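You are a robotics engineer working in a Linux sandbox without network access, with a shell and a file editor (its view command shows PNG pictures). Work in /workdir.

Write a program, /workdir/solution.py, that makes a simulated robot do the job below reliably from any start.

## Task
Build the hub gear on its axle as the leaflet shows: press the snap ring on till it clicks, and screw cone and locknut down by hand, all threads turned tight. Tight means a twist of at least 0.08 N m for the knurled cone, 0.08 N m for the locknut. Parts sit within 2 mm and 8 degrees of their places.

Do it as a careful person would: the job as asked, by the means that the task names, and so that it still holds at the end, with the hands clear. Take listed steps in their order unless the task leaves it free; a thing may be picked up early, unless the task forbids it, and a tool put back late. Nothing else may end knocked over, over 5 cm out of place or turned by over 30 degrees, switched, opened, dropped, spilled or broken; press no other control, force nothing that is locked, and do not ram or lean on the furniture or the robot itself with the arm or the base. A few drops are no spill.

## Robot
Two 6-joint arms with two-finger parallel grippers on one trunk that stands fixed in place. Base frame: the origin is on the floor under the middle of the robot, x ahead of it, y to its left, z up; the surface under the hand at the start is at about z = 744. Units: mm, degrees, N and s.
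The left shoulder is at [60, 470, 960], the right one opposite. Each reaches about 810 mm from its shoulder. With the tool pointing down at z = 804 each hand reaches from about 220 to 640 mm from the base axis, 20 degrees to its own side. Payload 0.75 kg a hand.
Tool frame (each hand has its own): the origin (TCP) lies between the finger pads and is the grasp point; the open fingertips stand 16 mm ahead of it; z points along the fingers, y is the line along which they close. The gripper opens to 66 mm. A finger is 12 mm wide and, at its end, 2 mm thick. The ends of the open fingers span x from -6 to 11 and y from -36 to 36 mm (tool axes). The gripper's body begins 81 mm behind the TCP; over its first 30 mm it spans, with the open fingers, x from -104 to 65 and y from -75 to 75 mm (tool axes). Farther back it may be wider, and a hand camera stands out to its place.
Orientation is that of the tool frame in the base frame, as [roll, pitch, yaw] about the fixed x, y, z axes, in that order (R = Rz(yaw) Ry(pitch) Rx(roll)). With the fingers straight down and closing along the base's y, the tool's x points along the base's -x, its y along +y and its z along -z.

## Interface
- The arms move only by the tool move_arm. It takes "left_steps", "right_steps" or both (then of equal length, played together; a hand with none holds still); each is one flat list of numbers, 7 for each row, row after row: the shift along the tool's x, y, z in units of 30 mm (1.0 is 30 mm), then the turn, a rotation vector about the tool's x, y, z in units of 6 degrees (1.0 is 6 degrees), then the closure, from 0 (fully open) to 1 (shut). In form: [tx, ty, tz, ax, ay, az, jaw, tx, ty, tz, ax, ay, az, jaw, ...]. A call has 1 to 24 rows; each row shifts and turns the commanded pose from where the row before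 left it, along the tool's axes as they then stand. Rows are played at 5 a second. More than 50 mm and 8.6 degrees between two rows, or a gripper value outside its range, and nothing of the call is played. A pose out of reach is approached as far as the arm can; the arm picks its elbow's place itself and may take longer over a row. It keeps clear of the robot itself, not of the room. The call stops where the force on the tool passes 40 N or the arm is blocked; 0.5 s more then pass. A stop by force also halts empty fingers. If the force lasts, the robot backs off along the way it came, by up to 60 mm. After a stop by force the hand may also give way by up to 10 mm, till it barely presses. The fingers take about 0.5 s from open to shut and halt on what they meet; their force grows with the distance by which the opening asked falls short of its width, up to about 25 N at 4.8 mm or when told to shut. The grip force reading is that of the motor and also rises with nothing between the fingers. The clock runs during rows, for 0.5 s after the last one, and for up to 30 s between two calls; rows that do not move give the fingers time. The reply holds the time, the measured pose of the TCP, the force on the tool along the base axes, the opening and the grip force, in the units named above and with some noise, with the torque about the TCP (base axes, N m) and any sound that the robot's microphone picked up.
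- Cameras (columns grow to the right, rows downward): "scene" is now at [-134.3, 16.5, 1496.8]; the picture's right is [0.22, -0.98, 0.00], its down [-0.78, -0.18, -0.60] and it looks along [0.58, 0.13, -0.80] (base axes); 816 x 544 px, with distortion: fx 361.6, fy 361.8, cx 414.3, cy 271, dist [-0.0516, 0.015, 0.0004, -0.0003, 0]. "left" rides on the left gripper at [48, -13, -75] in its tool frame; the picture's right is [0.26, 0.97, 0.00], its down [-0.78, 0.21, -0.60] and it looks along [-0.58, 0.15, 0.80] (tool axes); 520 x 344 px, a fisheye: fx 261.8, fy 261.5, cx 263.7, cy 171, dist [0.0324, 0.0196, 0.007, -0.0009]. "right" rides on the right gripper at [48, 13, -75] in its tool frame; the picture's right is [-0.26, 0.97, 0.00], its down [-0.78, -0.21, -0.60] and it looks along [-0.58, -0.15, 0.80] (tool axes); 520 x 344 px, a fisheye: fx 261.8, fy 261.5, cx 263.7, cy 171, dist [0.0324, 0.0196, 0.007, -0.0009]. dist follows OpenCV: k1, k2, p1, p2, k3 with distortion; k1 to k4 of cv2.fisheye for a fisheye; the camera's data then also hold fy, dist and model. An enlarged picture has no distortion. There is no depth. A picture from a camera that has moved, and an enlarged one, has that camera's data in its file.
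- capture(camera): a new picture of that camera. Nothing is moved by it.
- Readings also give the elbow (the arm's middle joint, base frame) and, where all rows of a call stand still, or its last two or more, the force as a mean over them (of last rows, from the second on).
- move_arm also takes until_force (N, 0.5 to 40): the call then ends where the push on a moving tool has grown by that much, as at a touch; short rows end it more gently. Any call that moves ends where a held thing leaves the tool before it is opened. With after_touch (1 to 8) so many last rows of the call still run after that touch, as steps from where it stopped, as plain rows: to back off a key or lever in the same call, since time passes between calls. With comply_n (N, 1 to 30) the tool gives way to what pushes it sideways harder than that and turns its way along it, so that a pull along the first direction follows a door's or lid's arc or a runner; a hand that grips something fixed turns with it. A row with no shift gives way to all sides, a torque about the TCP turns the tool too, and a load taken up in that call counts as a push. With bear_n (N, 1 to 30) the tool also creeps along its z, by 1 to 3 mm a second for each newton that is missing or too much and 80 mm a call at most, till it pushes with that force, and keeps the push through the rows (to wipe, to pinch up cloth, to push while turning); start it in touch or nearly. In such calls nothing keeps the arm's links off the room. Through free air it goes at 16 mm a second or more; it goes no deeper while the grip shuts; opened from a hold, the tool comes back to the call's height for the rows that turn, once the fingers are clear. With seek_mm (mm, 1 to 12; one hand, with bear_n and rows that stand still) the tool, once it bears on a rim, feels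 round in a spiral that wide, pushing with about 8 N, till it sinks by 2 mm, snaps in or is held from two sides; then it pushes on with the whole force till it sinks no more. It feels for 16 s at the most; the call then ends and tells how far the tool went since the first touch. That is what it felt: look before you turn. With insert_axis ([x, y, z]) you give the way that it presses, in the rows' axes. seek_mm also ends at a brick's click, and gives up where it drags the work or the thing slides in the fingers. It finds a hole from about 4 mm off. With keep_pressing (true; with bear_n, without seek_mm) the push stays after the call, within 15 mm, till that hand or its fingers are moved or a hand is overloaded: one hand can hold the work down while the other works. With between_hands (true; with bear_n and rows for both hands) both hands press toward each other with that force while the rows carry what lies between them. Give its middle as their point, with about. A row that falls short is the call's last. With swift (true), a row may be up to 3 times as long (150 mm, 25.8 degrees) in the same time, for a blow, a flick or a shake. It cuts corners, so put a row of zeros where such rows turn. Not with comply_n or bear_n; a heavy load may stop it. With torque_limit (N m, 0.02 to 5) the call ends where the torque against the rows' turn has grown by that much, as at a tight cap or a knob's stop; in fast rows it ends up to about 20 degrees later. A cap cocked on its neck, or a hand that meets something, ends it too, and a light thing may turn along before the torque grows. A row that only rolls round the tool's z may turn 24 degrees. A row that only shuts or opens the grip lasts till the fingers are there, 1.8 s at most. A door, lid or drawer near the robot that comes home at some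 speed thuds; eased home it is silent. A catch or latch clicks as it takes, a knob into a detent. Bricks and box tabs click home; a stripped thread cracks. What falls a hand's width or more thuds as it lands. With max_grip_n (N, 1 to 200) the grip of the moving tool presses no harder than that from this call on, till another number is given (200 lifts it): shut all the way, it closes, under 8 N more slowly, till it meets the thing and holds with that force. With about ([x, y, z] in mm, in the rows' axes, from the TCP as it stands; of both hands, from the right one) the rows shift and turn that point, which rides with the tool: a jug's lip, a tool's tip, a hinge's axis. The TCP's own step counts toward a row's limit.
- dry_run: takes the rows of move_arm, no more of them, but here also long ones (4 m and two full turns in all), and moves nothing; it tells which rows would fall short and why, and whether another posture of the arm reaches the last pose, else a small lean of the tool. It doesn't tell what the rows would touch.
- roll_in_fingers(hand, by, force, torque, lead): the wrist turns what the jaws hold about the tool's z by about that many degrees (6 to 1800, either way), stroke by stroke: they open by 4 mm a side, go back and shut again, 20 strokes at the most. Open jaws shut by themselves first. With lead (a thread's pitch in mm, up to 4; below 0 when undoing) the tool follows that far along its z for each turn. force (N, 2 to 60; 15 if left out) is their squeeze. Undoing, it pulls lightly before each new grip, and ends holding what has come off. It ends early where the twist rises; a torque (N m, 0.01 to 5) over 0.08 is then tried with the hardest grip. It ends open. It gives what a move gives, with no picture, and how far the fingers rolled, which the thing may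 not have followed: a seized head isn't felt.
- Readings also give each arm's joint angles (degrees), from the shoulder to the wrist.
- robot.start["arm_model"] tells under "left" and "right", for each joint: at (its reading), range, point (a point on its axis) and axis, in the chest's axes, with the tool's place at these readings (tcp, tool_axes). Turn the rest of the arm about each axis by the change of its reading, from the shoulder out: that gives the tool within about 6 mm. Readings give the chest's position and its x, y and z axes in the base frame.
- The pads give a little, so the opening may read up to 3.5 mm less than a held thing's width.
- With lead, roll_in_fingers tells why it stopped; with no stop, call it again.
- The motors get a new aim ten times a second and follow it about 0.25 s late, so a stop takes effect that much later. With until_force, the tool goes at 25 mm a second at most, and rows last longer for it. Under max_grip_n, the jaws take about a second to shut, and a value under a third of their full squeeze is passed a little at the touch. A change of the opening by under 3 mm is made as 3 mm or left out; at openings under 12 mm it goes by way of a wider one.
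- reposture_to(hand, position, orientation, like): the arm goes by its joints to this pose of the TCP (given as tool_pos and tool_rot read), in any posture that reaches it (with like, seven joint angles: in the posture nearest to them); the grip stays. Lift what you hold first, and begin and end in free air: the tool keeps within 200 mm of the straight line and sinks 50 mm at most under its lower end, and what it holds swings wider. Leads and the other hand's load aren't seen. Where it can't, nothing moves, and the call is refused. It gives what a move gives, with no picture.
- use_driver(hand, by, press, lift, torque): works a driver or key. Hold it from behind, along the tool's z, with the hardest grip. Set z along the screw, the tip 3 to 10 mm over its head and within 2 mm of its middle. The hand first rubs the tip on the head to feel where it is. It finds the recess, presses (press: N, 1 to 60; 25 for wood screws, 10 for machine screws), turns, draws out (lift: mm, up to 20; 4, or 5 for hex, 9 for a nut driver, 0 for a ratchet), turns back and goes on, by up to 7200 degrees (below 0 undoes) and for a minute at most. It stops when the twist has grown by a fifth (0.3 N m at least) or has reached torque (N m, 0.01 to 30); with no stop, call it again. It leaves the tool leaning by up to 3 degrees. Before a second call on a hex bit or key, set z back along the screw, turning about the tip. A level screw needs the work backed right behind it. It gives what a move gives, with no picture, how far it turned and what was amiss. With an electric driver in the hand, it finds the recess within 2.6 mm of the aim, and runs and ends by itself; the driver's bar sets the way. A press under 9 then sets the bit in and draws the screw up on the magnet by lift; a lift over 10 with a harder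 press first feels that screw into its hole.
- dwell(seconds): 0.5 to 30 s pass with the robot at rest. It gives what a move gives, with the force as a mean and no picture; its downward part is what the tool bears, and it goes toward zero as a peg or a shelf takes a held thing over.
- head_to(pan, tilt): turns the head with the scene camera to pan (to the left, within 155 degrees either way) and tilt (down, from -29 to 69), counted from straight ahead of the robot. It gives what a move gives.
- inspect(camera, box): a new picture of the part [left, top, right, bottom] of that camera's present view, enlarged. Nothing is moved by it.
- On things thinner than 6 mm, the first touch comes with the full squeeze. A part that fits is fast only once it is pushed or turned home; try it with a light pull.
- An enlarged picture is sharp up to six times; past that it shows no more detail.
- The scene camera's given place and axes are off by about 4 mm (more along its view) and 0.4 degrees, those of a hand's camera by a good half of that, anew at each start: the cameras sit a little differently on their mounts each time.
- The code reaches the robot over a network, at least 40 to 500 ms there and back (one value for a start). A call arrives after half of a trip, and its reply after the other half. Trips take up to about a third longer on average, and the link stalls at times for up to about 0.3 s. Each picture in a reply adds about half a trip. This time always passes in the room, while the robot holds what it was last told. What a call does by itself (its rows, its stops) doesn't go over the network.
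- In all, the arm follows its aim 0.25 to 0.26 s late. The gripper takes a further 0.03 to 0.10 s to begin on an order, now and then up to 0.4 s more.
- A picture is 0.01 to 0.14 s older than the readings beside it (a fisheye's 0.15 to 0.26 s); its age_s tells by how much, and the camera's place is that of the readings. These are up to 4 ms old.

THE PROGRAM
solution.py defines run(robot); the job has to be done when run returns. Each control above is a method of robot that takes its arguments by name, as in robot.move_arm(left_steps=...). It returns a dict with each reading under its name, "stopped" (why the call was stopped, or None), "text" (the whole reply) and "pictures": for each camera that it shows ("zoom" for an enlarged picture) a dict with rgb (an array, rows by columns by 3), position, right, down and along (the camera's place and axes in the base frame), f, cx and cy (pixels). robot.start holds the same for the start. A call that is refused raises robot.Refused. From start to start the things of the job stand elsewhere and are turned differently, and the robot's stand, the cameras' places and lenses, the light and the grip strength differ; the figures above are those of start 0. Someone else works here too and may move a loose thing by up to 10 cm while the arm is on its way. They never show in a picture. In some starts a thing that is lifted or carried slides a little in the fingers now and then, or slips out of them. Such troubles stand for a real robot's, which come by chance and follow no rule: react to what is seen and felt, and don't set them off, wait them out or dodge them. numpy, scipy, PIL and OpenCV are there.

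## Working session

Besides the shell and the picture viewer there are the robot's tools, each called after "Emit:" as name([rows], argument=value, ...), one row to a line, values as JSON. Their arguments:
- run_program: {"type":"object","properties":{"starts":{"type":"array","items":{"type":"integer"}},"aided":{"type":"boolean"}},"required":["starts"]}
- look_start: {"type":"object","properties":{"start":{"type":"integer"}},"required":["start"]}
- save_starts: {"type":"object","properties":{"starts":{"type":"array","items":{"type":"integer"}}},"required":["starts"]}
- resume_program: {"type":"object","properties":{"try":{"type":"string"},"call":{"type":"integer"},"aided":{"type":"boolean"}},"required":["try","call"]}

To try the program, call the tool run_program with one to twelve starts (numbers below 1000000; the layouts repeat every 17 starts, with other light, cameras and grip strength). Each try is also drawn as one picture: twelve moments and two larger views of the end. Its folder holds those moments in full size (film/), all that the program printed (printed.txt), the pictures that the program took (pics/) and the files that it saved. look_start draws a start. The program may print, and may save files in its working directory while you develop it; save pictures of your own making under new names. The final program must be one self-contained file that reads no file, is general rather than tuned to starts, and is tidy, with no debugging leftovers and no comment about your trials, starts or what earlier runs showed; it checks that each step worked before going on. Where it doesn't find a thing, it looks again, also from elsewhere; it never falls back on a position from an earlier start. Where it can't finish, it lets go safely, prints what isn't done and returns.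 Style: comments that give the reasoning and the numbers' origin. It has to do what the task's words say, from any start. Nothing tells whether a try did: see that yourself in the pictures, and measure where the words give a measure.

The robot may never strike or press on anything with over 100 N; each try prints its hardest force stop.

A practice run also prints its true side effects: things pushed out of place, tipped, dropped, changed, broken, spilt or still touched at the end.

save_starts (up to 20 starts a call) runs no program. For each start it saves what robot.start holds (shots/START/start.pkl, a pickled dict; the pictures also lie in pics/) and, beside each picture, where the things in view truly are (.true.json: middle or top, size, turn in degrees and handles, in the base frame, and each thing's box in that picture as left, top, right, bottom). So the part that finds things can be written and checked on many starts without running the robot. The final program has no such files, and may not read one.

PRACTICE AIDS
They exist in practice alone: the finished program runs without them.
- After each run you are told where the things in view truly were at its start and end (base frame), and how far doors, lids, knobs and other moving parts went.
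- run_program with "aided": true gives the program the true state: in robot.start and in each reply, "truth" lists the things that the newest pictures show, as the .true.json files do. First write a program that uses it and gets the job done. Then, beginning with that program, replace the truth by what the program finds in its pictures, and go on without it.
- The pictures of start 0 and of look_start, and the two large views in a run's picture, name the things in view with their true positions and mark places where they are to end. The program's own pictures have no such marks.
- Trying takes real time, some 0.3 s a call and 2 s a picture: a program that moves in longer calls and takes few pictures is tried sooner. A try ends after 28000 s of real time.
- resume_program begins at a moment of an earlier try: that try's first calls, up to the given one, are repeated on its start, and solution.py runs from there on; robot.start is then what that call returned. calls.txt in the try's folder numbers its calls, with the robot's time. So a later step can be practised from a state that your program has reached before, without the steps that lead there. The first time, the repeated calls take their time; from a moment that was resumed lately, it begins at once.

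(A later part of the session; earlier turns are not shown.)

```bash
cd /workdir; cat src/30_shapes.py src/40_arm.py
```

```text
# ---------------------------------------------------------------------------------------------
# The kit. Sizes were measured in calibrated close-ups. A part's frame has its origin in the
# middle of its underside and z along its axis.
# ---------------------------------------------------------------------------------------------

AXLE_TOP, AXLE_RADIUS, SUN_TOP = 116.0, 4.75, 54.0
PIN_CIRCLE = 16.8
PAWL = np.array([(7.55, -3.34), (7.55, -0.61), (-4.41, 3.27), (-7.42, 1.98), (-7.42, -2.03), (-5.42, -3.34)])
POCKET = np.array([(7.8, 13.77), (7.8, 17.0), (-4.5, 21.0), (-7.81, 19.58), (-7.81, 15.21), (-5.64, 13.77)])
POCKET_RADIUS = 17.45        # where the pawl's outline has equal play on all sides of the pocket
PLATE = 1  # the tag of the edges on the stand's base plate


def rectangle(a, b):
    return np.array([[a, b], [-a, b], [-a, -b], [a, -b]], float)


def teeth(count, root, tip, root_width, tip_width, phase=0.0):
    corners = ((root, -root_width), (tip, -tip_width), (tip, tip_width), (root, root_width))
    return np.array([polar(r, phase + k * 360 / count + w / 2 / r / DEG)[:2]
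                     for k in range(count) for r, w in corners])


def axle_shape():
    s = Shape().outline(rectangle(31.84, 31.84), 3.9, PLATE, 2).prism(rectangle(31.84, 31.84), 0, 3.9)
    for corner in rectangle(25, 25):
        s.circle(3.96, 5.05, corner, PLATE)
    s.prism(rectangle(13.9, 17.8), 0, 24).circle(13.1, 25.8, tag=PLATE).tube(0, 13.1, 23, 25.8)
    s.circle(9.35, 43).barrel(9.35, 29, 43).tube(0, 9.35, 24, 43)
    s.outline(teeth(21, 7.6, 9.28, 1.78, 0.86, -90), SUN_TOP, step=1.2).tube(0, 9.1, 43, SUN_TOP)
    s.barrel(4.68, 57, 92).tube(0, 4.68, 43, AXLE_TOP - 0.9)
    return s.circle(4.08, AXLE_TOP, step=0.6).barrel(4.74, 97, 114)


def cage_shape():
    s = Shape().circle(15.35, 5).circle(9.63, 5).circle(15.35, 1.46).circle(9.63, 1.46).tube(9.63, 15.35, 1.46, 5)
    for k in range(10):
        s.circle(2.27, 5, polar(12.5, 36 * k)[:2], tag=1)
    return s


def carrier_shape():
    s = Shape().circle(28.89, 9.7).circle(9.7, 10).circle(28.89, 0.5).circle(9.7, 0.5)
    s.barrel(28.89, 1, 9).tube(9.7, 28.89, 0.5, 10)
    for k in range(3):
        s.circle(3.13, 10, polar(PIN_CIRCLE, 90 + 120 * k)[:2], step=0.5)
    return s


def pin_shape():
    s = Shape().circle(2.11, 20).circle(3.02, 19).circle(3.02, 0.9).circle(2.11, 0).barrel(3.02, 1, 19)
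    return s.tube(0, 3.02, 0.9, 19).tube(0, 2.11, 0, 20)


def planet_shape():
    s = Shape().circle(3.82, 10, step=0.5).circle(3.2, 9.37).tube(3.2, 8.4, 0, 9.37).tube(3.82, 7.3, 0, 10)
    return s.outline(teeth(21, 7.45, 8.54, 1.66, 1.3), 10, tag=1, step=0.6).barrel(9.08, 1, 9, tag=1)


def gear_ring_shape():
    s = Shape().circle(29, 17).circle(29, 0.5).barrel(29, 1, 16).circle(24, 22).circle(24, 17)
    s.circle(11.3, 22).circle(11.3, 17).circle(5.92, 17).tube(5.92, 29, 0.5, 17).tube(11.3, 24, 10, 22)
    return s.outline(POCKET, 22, step=0.5).outline(-POCKET, 22, step=0.5)


def pawl_shape():
    after = unit(np.roll(PAWL, -1, 0) - PAWL) @ [[0, 1], [-1, 0]]
    before = np.roll(after, 1, 0)
    face = PAWL + 0.4 * (after + before) / (1 + (after * before).sum(1))[:, None]  # inside its bevel
    s = Shape().outline(face, 13, step=0.6).outline(PAWL, 12.55, step=0.6).outline(PAWL, 0.83, step=0.7)
    for x, y in PAWL:
        s.line([x, y, 1], [x, y, 12.3])
    return s.block([(*corner, z) for corners, z in ((PAWL, 0.83), (PAWL, 12.55), (face, 13)) for corner in corners])


def clutch_shape():
    s = Shape().circle(4.96, 12, step=0.6).circle(11.04, 0.86).barrel(11.04, 1, 8).tube(4.96, 11.04, 0.86, 8).tube(4.96, 7.53, 0, 12)
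    for a in range(0, 360, 90):
        R = rot_z(a)
        s.circle(11.04, 12, span=(a - 15, a + 15), step=0.6).circle(7.53, 12, span=(a + 26, a + 64), step=0.6)
        s.circle(11.04, 8.05, span=(a + 18, a + 72), step=0.6)
        s.prism([(R @ [x, y, 0])[:2] for x in (6, 10.5) for y in (-3.17, 3.17)], 1, 12)
        for y in (-3.17, 3.17):
            s.line(R @ [7, y, 12], R @ [10.5, y, 12], step=0.5).line(R @ [10.57, y, 12], R @ [10.57, y, 8.2], step=0.7)
    return s


def ball_ring_shape():
    s = Shape().circle(29, 15.8).circle(29, 0.5).barrel(29, 1, 15).circle(21, 18).circle(16.5, 18)
    return s.circle(16.1, 15).circle(9.55, 15).tube(9.55, 29, 0.5, 15).tube(16.5, 21, 10, 18)


def driver_shape():
    s = Shape().circle(4.92, 22, step=0.6).circle(21.06, 12).circle(21.06, 8).barrel(17.25, 12.5, 20.5)
    s.tube(4.9, 21.06, 8, 12).tube(4.9, 15, 0, 22).tube(4.9, 17.25, 12, 21)
    for a in (90, 210, 330):
        R = rot_z(a)
        s.circle(16.35, 22, span=(a + 13, a + 107)).circle(17.25, 21.1, span=(a + 13, a + 107))
        s.circle(17.25, 12, span=(a + 13, a + 107)).line(R @ [15.09, -3.25, 22], R @ [15.09, 3.25, 22], step=0.4)
        for y in (-3.25, 3.25):
            s.line(R @ [15.09, y, 22], R @ [16, y, 22], step=0.3).line(R @ [16.97, y, 21], R @ [16.97, y, 12.5], step=0.8)
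    return s


def dust_ring_shape():
    return Shape().circle(27, 3).circle(17.34, 3).circle(27, 0).tube(17.34, 27, 0, 3)


def sprocket_shape():
    s = Shape().tube(17.55, 22.67, 0, 3)
    for k in range(13):
        R, between = rot_z(180 + k * 360 / 13), rot_z(180 + (k + 0.5) * 360 / 13)
        s.line(R @ [29.2, -1.83, 3], R @ [29.2, 1.83, 3], step=0.8).line(between @ [22.67, -0.8, 3], between @ [22.67, 0.8, 3])
        s.prism([(R @ [x, side * y, 0])[:2] for x, y in ((22, 2.9), (29.2, 1.83)) for side in (-1, 1)], 0, 3)
        for side in (-1, 1):
            s.line(R @ [29.2, side * 1.83, 3], R @ [24.78, side * 2.54, 3], step=0.8)
    for a in (90, 210, 330):
        R = rot_z(a)
        s.circle(17.55, 3, span=(a + 10, a + 110)).line(R @ [15.45, -2.77, 3], R @ [15.45, 2.77, 3], step=0.3)
        for y in (-2.77, 2.77):
            s.line(R @ [15.45, y, 3], R @ [17.2, y, 3], step=0.3)
    return s


def snap_ring_shape():
    return Shape().circle(17.57, 2.8).circle(20.15, 2.8).circle(17.52, 0.55).circle(20.24, 0.55).tube(17.57, 20.15, 0.55, 2.8)


def cone_shape():
    s = Shape().circle(11.86, 9).circle(5.39, 9, step=0.6).circle(4.97, 8.56)
    return s.circle(12.16, 1.4).barrel(12.21, 2, 8).tube(4.97, 11.86, 1.4, 8.56).tube(5.39, 11.86, 1.4, 9)


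def nut_shape():
    corners = np.array([polar(9.87, 60 * k)[:2] for k in range(6)])
    s = Shape().circle(5.76, 8, step=0.6).circle(4.97, 7.25).outline(corners, 0.4).tube(4.97, 8.54, 0.4, 7.25)
    for k, (x, y) in enumerate(corners):
        R = rot_z(60 * k + 30)
        s.line([x, y, 1], [x, y, 7], step=0.7).line(R @ [8.54, -2.3, 8], R @ [8.54, 2.3, 8], step=0.5)
        s.circle(8.86, 8, span=(60 * k - 13, 60 * k + 13), step=0.6)
        s.prism([(R @ [u, v, 0])[:2] for u, v in ((6, 3.4), (6, -3.4), (8.54, 4.9), (8.54, -4.9))], 0.4, 7.3)
    return s


class Grip:
    """The hand's bearing in the part's frame, the width between the fingers, the point between
    them, and by how much the line along which they close slopes."""

    def __init__(self, bearing, width, point=(0, 0), slope=0):
        self.bearing, self.width, self.point, self.slope = bearing, width, point, slope


def all_round(width, count=60, first=0.0):
    return [Grip(first + k * 360 / count, width) for k in range(count)]


class Kind:
    """A kind of part.
    period: its look repeats every so many degrees about its axis (0: it is round).
    turn: it may be built in turned by any multiple of this.
    face: the ring (inner radius, outer radius, height) that shows its tone from above.
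    tip: how high over its underside the fingers end when they hold it.
    posts: upright cylinders (x, y, radius, top) that hold it, for keeping clear of it.
    falls: the attitudes in which it can lie when it has toppled."""

    def __init__(self, name, count, shape, radius, height, period, turn, tone, face, tip, grips, posts=None, falls=(),
                 corners=None):
        self.name, self.count, self.shape, self.radius, self.height = name, count, shape, radius, height
        self.period, self.turn, self.tone, self.face, self.tip, self.grips = period, turn, tone, face, tip, grips
        self.posts, self.falls = np.array(posts or [(0, 0, radius, height)], float), falls
        if corners is None:
            bore = min(tube[0] for tube in shape.tubes)
            corners = [polar(r, a)[:2] for r in (radius, bore) for a in range(0, 360, 15)]
        self.rims = np.array([(x, y, z) for x, y in corners for z in (0, height)])

    def middle(self, T):
        return apply(T, [0, 0, self.height / 2])

    def lowest(self, T):
        return apply(T, self.rims)[:, 2].min()


ON_SIDE, ON_HEAD = rot([90, 0, 0]), rot([180, 0, 0])
AXLE = axle_shape()
CAGE = Kind("ball cage", 2, cage_shape(), 15.4, 6, 36, 36, "brass", (10, 15, 5), 1.5, all_round(30.7))
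CARRIER = Kind("planet carrier", 1, carrier_shape(), 29, 10, 120, 120, "black", (11, 28, 10), 3, all_round(58),
               falls=[ON_SIDE, ON_HEAD])
PIN = Kind("planet pin", 3, pin_shape(), 3, 20, 0, 6, "steel", (0, 2.6, 20), 12.5, all_round(6), falls=[ON_SIDE])
PLANET = Kind("planet gear", 3, planet_shape(), 9.1, 10, 360 / 21, 6, "steel", (4, 8, 10), 3.3, all_round(17),
              falls=[ON_SIDE])
GEAR_RING = Kind("gear ring", 1, gear_ring_shape(), 29, 22, 180, 180, "blue", (12, 28, 19), 8, all_round(58),
                 [(0, 0, 29, 17), (0, 0, 24, 22)], [ON_SIDE, ON_HEAD])
# Only the first two grips, square on its ends, take a pawl into its pocket. The others serve to
# move it: on its sides, along its back (which slants by 18 degrees) when it lies on that, or
# sloping where the axle is in the way. From a sloping grip it squares up to the pads.
PAWL_GRIPS = ([Grip(bearing, 14.95, (0, -1.3)) for bearing in (90, 270)]
              + [Grip(bearing, 6.5, (-3, -0.1)) for bearing in (0, 180)]
              + [Grip(bearing, 15.9, (0, -1.3)) for bearing in (72, 252)]
              + [Grip(bearing, 16, (0, -1.3), slope) for slope in (-22, 22) for bearing in (90, 270)])
PAWL_KIND = Kind("pawl", 2, pawl_shape(), 8.2, 13, 360, 360, "black", (0, 4, 8), 7.6, PAWL_GRIPS,
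                 [(-4.3, -0.1, 3.7, 13), (0, -0.8, 3.2, 13), (5, -1.7, 3, 13)],
                 [ON_SIDE, ON_SIDE.T @ rot_z(18), ON_HEAD], PAWL)
CLUTCH = Kind("bronze clutch", 1, clutch_shape(), 11, 12, 90, 90, "bronze", (5.5, 10.5, 10), 4.7, all_round(22),
              falls=[ON_SIDE, ON_HEAD])
BALL_RING = Kind("ball ring", 1, ball_ring_shape(), 29, 18, 0, 6, "steel", (11, 28, 16), 7, all_round(58),
                 [(0, 0, 29, 16), (0, 0, 21, 18)], [ON_SIDE, ON_HEAD])
DRIVER = Kind("sprocket driver", 1, driver_shape(), 21, 22, 120, 120, "steel", (6, 17, 21), 14.3, all_round(34.4),
              [(0, 0, 21, 12), (0, 0, 17.2, 22)], [ON_SIDE, ON_HEAD])
DUST_RING = Kind("dust ring", 1, dust_ring_shape(), 27, 3, 0, 6, "black", (18, 26.5, 3), -0.7, all_round(54))
# With 13 teeth, each finger meets a tooth only where the grip lies a quarter of a pitch off one.
SPROCKET = Kind("three-lug sprocket", 1, sprocket_shape(), 29, 3, 360, 120, "steel", (17.5, 24, 3), -0.7,
                all_round(57, 26, 90 + 90 / 13))
SNAP_RING = Kind("snap ring", 1, snap_ring_shape(), 20.25, 3, 0, 6, "brass", (17.6, 20.2, 2.5), -0.7, all_round(40.6))
CONE = Kind("knurled cone", 1, cone_shape(), 12.2, 9, 0, 6, "blue", (5.5, 11.8, 9), 3.6, all_round(24.3), falls=[ON_SIDE])
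NUT = Kind("locknut", 1, nut_shape(), 9.8, 8, 60, 60, "steel", (5.7, 8.8, 8), 3, all_round(17, 6, 30), falls=[ON_SIDE])
KINDS = (CAGE, CARRIER, PIN, PLANET, GEAR_RING, PAWL_KIND, CLUTCH, BALL_RING, DRIVER, DUST_RING, SPROCKET,
         SNAP_RING, CONE, NUT)

# The kit's mat is one piece with the axle stand and the pegs that parts are laid out on. In the
# axle's frame: its extent in x and y, and for each peg the kind it is for, x, y, the radius and
# height of its seat, and the radius and height of its stub.
MAT = ((-183, 143), (-197, 197))
PEGS = [(CAGE, -98, 168, 13.5, 6, 9.3, 9), (CAGE, -98, 105, 13.5, 6, 9.3, 9), (CARRIER, -23, 118, 14, 4, 9.3, 9),
        (PIN, -160, 170, 8.5, 4, 0, 0), (PIN, -160, 127, 8.5, 4, 0, 0), (PIN, -160, 83.5, 8.5, 4, 0, 0),
        (PLANET, -161, 32, 6.3, 4, 2.7, 9), (PLANET, -161, -18, 6.3, 4, 2.7, 9), (PLANET, -161, -68, 6.3, 4, 2.7, 9),
        (CLUTCH, -98, 41.5, 8, 4, 4.3, 9), (CONE, -98, -22, 9, 4, 4.3, 9), (NUT, -98, -84, 7, 4, 4.3, 9),
        (DRIVER, -26, -112, 8.5, 4, 4.3, 12), (DUST_RING, 59, -165, 21, 8, 16.8, 11),
        (SPROCKET, 105, -70, 21, 10, 14.7, 13), (SNAP_RING, -98, -160, 18, 10, 17.2, 12.5)]

PADS = np.array([3.65, 0.0, 16.0])  # midway between the middles of the 10 mm wide fingertips (tool frame)


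def fingers_shape(width):
    """Both fingers at this opening, with the edges that their own camera shows cleanly. They are
    toed in by 5.5 degrees, so they grip with their very ends."""
    s = Shape()
    for side in (-1, 1):
        end, middle, root = (np.array([[x, side * (width / 2 + y), z] for x, y in corners]) for z, corners in (
            (16, ((-1.4, 0), (8.7, 0), (8.7, 1), (-1.4, 1))),
            (-30, ((-17.9, 4.4), (24.1, 4.4), (17.6, 22.6), (-17.9, 19.6))),
            (-50, ((-24.5, 6.4), (34, 6.4), (28, 28), (-24.5, 28)))))
        s.block(np.vstack([end, middle])).block(np.vstack([middle, root])).line(end[0], end[1], step=0.5)
        for k in (0, 2):
            s.line(end[k], end[k] + 0.8 * (middle[k] - end[k]), step=0.7)
    return s


# ---------------------------------------------------------------------------------------------
# The arms. Link lengths and joint ranges are those of robot.start["arm_model"]. Joints are
# counted waist, shoulder, elbow, forearm roll, wrist pitch, wrist roll, as for the right arm.
# ---------------------------------------------------------------------------------------------

UPPER_ARM, FOREARM, HAND, CRANK = 305.85, 300.0, 199.8, 11.228
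SHOULDERS = {"left": np.array([60.0, 470.0, 960.0]), "right": np.array([60.0, -470.0, 960.0])}
OPENING = 66.0
RUN_UP = 27.0  # a fine approach begins so far over its goal
# By how much each joint trails its aim, whichever way it moves; refined while the arm works.
FRICTION = np.array([0.2, 0.75, 0.4, 0.06, 0.06, 0.2])
STIFFNESS = np.array([50, 290, 250, 11, 42, 11])  # N m/rad, from how far the joints give under a push


def forward(side, q):
    fore = rot_z(q[0]) @ rot_y(q[1] + q[2])
    wrist = SHOULDERS[side] + rot_z(q[0]) @ rot_y(q[1] + CRANK)[:, 2] * UPPER_ARM + fore[:, 2] * FOREARM
    R = fore @ rot_z(q[3]) @ rot_y(q[4]) @ rot_z(q[5])
    return pose(wrist + HAND * R[:, 2], R)


def joints(side, T):
    """The elbow-up joint angles for one tool pose or many; NaN where it is out of reach."""
    x, y, z = np.moveaxis(T[..., :3, 3] - HAND * T[..., :3, 2] - SHOULDERS[side], -1, 0)
    cosine = (x * x + y * y + z * z - UPPER_ARM ** 2 - FOREARM ** 2) / (2 * UPPER_ARM * FOREARM)
    bend, waist = np.arccos(np.where(np.abs(cosine) > 1, np.nan, cosine)), np.arctan2(y, x)
    upper = np.arctan2(np.hypot(x, y), z) - np.arctan2(FOREARM * np.sin(bend), UPPER_ARM + FOREARM * cosine)
    cw, sw, cp, sp = (f(a)[..., None] for a in (waist, upper + bend) for f in (np.cos, np.sin))
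    out, across, up = cw * T[..., 0, :3] + sw * T[..., 1, :3], cw * T[..., 1, :3] - sw * T[..., 0, :3], T[..., 2, :3]
    down, along = cp * out - sp * up, sp * out + cp * up  # the tool's axes as the forearm sees them
    return np.stack([waist, upper - CRANK * DEG, bend + CRANK * DEG, np.arctan2(across[..., 2], down[..., 2]),
                     np.arccos(np.clip(along[..., 2], -1, 1)), np.arctan2(along[..., 1], -along[..., 0])], -1) / DEG


def room(q):
    """Degrees left to the nearest joint limit. The elbow stays bent, so that it can still correct,
    and the wrist stays off its singular straight pose."""
    low, high = np.array([-170, -100, 22, -165, 15, -168]), np.array([170, 67, 170, 165, 120, 168])
    return np.nan_to_num(np.minimum(q - low, high - q).min(-1), nan=-1.0)


def loads(q):
    """The levers that gravity has on the shoulder, elbow and wrist pitch, each about 1 at most."""
    fore = rot_y(q[1] + q[2])
    hand = (fore @ rot_z(q[3]) @ rot_y(q[4]))
    wrist = hand[1, 1] * hand[0, 2] - hand[0, 1] * hand[1, 2]
    elbow = fore[0, 2] + 0.25 * hand[0, 2]
    return np.array([0, 0.6 * math.sin((q[1] + CRANK) * DEG) + 0.4 * elbow, elbow,
                     fore[1, 2] * hand[0, 2] - fore[0, 2] * hand[1, 2], wrist, 0])


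def to_pixels(picture, points):
    """Where points, given in the camera's own axes, fall in its plain picture."""
    x, y, z = np.asarray(points, float).T
    k = picture["dist"]
    if picture.get("model") == "fisheye":
        t = np.arctan2(np.hypot(x, y), z)
        stretch = t * (1 + k[0] * t ** 2 + k[1] * t ** 4 + k[2] * t ** 6 + k[3] * t ** 8) / (np.hypot(x, y) + 1e-9)
    else:
        r2 = (x * x + y * y) / z ** 2
        stretch = (1 + k[0] * r2 + k[1] * r2 ** 2) / z
    return np.stack([picture["f"] * x * stretch + picture["cx"], picture["f"] * y * stretch + picture["cy"]], 1)


def box_around(picture, camera, points, margin):
    """The box of the plain picture that holds these points with a margin (mm), or None."""
    local = apply(inverse(camera), np.atleast_2d(points))
    if local[:, 2].min() < 15:
        return None
    pixels = to_pixels(picture, np.vstack([local + margin * np.array(d) for d in
                                           ((1, 0, 0), (-1, 0, 0), (0, 1, 0), (0, -1, 0))]))
    size = np.array(picture["rgb"].shape[1::-1])
    low, high = np.clip(pixels.min(0), 0, size), np.clip(pixels.max(0), 0, size)
    return [int(round(v)) for v in (*low, *high)] if (high - low).min() > 10 else None


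class Trouble(Exception):
    """A step did not work out."""


class Arm:
    """One arm. Its poses are true ones: the readings, corrected by the calibration. The joints are
    soft, so each aim is set ahead by the sag and the friction that the joint will trail by."""

    def __init__(self, robot, side):
        self.robot, self.side = robot, side
        self.lens = robot.start["pictures"][side]
        model = robot.start["arm_model"][side]
        start = pose(robot.start[side + "_tool_pos"], np.array(model["tool_axes"]).T)
        self.given_mount = inverse(start) @ camera_pose(self.lens)
        self.errors = np.zeros(15)  # joint offsets (6), flex under gravity (3), camera mount (6)
        self.trail = np.stack([np.zeros(6), FRICTION], 1)
        self.doubt = np.tile(np.diag([0.2, 0.1]) ** 2, (6, 1, 1))
        self.opening, self.heard = OPENING, ""
        self.part = self.held = None  # what it holds, and that thing's pose in the tool frame
        self.rest_pose = pose([300, 0.92 * SHOULDERS[side][1], 1010], rot_y(180))
        self.read(robot.start)
        self.restart()

    def read(self, reply):
        self.reply = reply
        R = Rotation.from_euler("xyz", reply[self.side + "_tool_rot"], degrees=True).as_matrix()
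        q = joints(self.side, pose(reply[self.side + "_tool_pos"], R))
        self.q = self.q if np.isnan(q).any() else q
        self.width = reply[self.side + "_gripper_width"]
        self.twist = -float(R[:, 2] @ reply[self.side + "_torque"])  # against rolling clockwise
        self.heard += str(reply.get("heard") or "")
        if reply.get("heard"): print('    heard', reply["heard"])  #dbg

    def bend(self, q, errors=None):
        errors = self.errors if errors is None else errors
        return errors[:6] + loads(q) * [0, errors[6], errors[7], errors[8], errors[8], 0]

    def mount(self, errors=None):
        errors = self.errors if errors is None else errors
        return self.given_mount @ pose(errors[9:12], rot(errors[12:15]))

    def true_pose(self, q, errors=None):
        return forward(self.side, q + self.bend(q, errors))

    @property
    def tool(self):
        return self.true_pose(self.q)

    @property
    def camera(self):
        return self.tool @ self.mount()

    def fingers(self, grow):
        """The fingers as a hider. Their pads give, so on a part they stand wider than they read."""
        return fingers_shape(self.width + 1.3 * (self.part is not None)), self.tool, grow

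    def hiders(self, grow):
        return [self.fingers(grow)] + ([] if self.part is None else [(self.part.kind.shape, self.tool @ self.held, 0.7)])

    def outline(self, width):
        """Points on the hand and on what it holds (tool frame)."""
        points = hand_points(width)
        return points if self.part is None else np.vstack([points, apply(self.held, self.part.kind.rims)])

    def readings_for(self, T):
        q = joints(self.side, T)
        return q - self.bend(q - self.bend(q))

    def sag(self, q):
        return loads(q) * [0, 1.5, 0.5, 0.0, 0.0, 0] + self.trail[:, 0]

    def learn(self, before):
        """A Kalman step on the sag and the friction of each joint that has just moved freely. The
        robot's own inverse kinematics scatters the joints by 0.05 to 0.2 degrees."""
        miss = self.q - self.want
        for j, scatter in enumerate((0.05, 0.12, 0.2, 0.12, 0.2, 0.15)):
            moved = (self.q[j] - before[j]) * self.way[j]
            if moved > 0.4:
                h = np.array([1.0, -self.way[j]])
                P = self.doubt[j] + np.diag([0.01 + 0.002 * min(moved, 20), 0.003]) ** 2
                gain = P @ h / (h @ P @ h + scatter ** 2)
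                self.trail[j] += gain * np.clip(miss[j], -0.6, 0.6)
                self.doubt[j] = P - np.outer(gain, h @ P)

    def rates(self, q, point):
        """By how many mm a point of the tool moves for a degree of each joint."""
        here = apply(self.true_pose(q), point)
        return np.stack([apply(self.true_pose(q + 0.1 * e), point) - here for e in np.eye(6)], 1) / 0.1

    def bearing_down(self, q, point, force):
        """Where to aim the joints so that, held up at q, a point of the tool pushes straight down.
        Merely aiming lower would also push outward, with more than half of that force."""
        return q - force * self.rates(q, point)[2] / 1000 / DEG ** 2 / STIFFNESS

    def send(self, aims, opening=None, rest=0, **options):
        """Run the motors' aim through these poses, then rest for so many rows."""
        self.opening = self.opening if opening is None else opening
        rows = []
        for aim in aims:
            whole = pose_step(aim, self.aim)
            for left in range(int(max(norm(whole[:3]) / 49, norm(whole[3:]) / 8.4)) + 1, 0, -1):
                # The robot rounds each row to 0.1 mm and 0.01 degrees; so is it here, to keep count.
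                step = pose_step(inverse(self.aim) @ aim, np.eye(4)) / left
                shift, turn = step[:3].round(1), step[3:].round(2)
                rows.append([*(shift / 30), *(turn / 6)])
                self.aim = self.aim @ pose(shift, rot(turn))
        rows += [[0.0] * 6] * rest
        closure = float(np.clip(1 - self.opening / OPENING, 0, 1))
        for k in range(0, len(rows), 24):
            steps = [float(v) for row in rows[k:k + 24] for v in (*row, closure)]
            self.read(self.robot.move_arm(**{self.side + "_steps": steps}, **options))
            if self.reply["stopped"]:
                print('STOPPED', self.reply["stopped"], self.reply["text"][:300])  #dbg
                self.restart()
                raise Trouble(f"the {self.side} arm was stopped: {self.reply['stopped']}")

    def lead(self, q):
        """The aim that brings the joints from where they were last wanted to these readings."""
        # A waist that is to stay gets no lead, or it would creep on.
        moving = np.abs(q - self.want) > [0.06, 0.01, 0.01, 0.01, 0.01, 0.01]
        self.way, self.want = np.where(moving, np.sign(q - self.want), self.way * [0, 1, 1, 1, 1, 1]), q
        return forward(self.side, q - self.sag(q) + self.trail[:, 1] * self.way)

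    def restart(self):
        """At the start and after a stop, the robot's aim is the pose that it measures."""
        self.want, self.way, self.aim = self.q, np.zeros(6), forward(self.side, self.q)

    def room(self, T):
        return room(joints(self.side, T) - self.errors[:6])

    def astray(self):
        """A pose beyond a joint's range changes the robot's aim without a word; it shows as a miss."""
        miss = pose_step(self.tool, self.wanted)
        if norm(miss[:3]) > 12 or norm(miss[3:]) > 3: print('    miss', miss)  #dbg
        return norm(miss[:3]) > 14 or norm(miss[3:]) > 4

    @property
    def wanted(self):
        return self.true_pose(self.want)

    def line(self, goal, start=None, step=30.0):
        """Joint readings along a straight line."""
        start = self.wanted if start is None else start
        way = pose_step(goal, start)
        count = int(max(norm(way[:3]) / step, norm(way[3:]) / 6)) + 1
        return [self.readings_for(stepped(start, way * (k + 1) / count)) for k in range(count)]

    def go(self, path, opening=None, rest=1):
        """Move through a list of joint readings, one a row."""
        if np.isnan(path).any():
            raise Trouble("a pose is out of reach")
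        before = self.q
        self.send([self.lead(q) for q in path], opening, rest)
        self.learn(before)

    def jump(self, T):
        """Go by the joints to a pose in free air. This also makes the aim exactly known again."""
        self.aim = self.lead(self.readings_for(T))
        rpy = Rotation.from_matrix(self.aim[:3, :3]).as_euler("xyz", degrees=True)
        self.read(self.robot.reposture_to(hand=self.side, position=self.aim[:3, 3].tolist(), orientation=rpy.tolist(),
                                          like=list(self.reply[self.side + "_joint angles"])))

    def rise(self, height, rest=1):
        """Go straight up, as far as the arm reaches."""
        self.go([q for q in self.line(shifted(self.wanted, height * UP), step=8) if q[2] > 15], rest=rest)

    def shift(self, way):
        self.send([shifted(self.aim, way)])
        self.want = self.q

    def slants(self, goal):
        """Lines over a goal, nearly upright, each with how poorly the arm follows it. A joint that
        stops sticks in its friction and no longer answers to corrections, so the waist has to keep
        turning, and the elbow about as fast as the shoulder."""
        q = self.readings_for(goal)
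        out, across = polar(1, q[0]), polar(1, q[0] + 90)
        per_out, per_up = (q - self.readings_for(shifted(goal, -e)) for e in (out, UP))
        best = np.clip(-(per_up[2] - 0.9 * per_up[1]) / (per_out[2] - 0.9 * per_out[1]), -0.22, 0.22)
        lines = [(UP + share * best * out + side * across, 8 * (1 - share) * abs(best) + 8 * (0.14 - abs(side)))
                 for share in (1, 0.5, 0) for side in (0.14, -0.14, 0.07, -0.07)]
        return [(line, cost + 100 * (self.room(shifted(goal, RUN_UP * line)) < -0.9)) for line, cost in lines]

    def approach(self, goal, point, line, beyond=0.0):
        """Bring a point of the tool down a line to where it is in the goal pose, to about 0.3 mm.
        Each new orientation lands the hand up to a mm off, so the last steps are plain shifts, long
        enough to keep the joints sliding. About 0.7 of a miss carries over to the next step."""
        target = apply(goal, point)
        for redo in range(3):
            top = shifted(goal, RUN_UP * line)
            if norm(apply(self.wanted, point) - apply(top, point)) > 1:
                self.go(self.line(top, step=10.0), rest=0)
            self.go([self.readings_for(shifted(goal, 18 * line))])
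            mended = np.zeros(3)
            trace = []  #dbg
            axes = np.array([polar(1, self.q[0]), polar(1, self.q[0] + 90), UP])  #dbg
            for height, lower in ((18, 12), (12, 6), (6, -beyond)):
                miss = apply(self.tool, point) - target - height * line
                trace.append((axes @ miss).round(1))  #dbg
                if height == 6 and norm(miss[:2]) > 1.2 and redo < 2:
                    break
                step = np.clip(0.75 * miss - 0.1 * mended * [1, 1, 0], -4, 4)
                mended += step
                self.shift((max(lower, 0) - height) * line + min(lower, 0) * UP - step)
            else:
                print('    approach', *trace, (axes @ (apply(self.tool, point) - target + beyond * UP)).round(1), 'elbow', round(self.q[2]), axes @ line)  #dbg
                return
            print('    redo', *trace)  #dbg

    def look(self, points, margin):
        """An enlarged picture of what lies around these points, or None if they are out of view. The
        place that comes with a picture differs from the arm's readings by up to a mm. The moves go by
        the readings, so the picture must too, and by fresh ones, since the joints creep."""
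        self.send([], rest=1)
        box = box_around(self.lens, self.camera, points, margin)
        if box is None:
            return None
        picture = self.robot.inspect(camera=self.side, box=box)["pictures"]["zoom"]
        return View(picture, self.camera)
```

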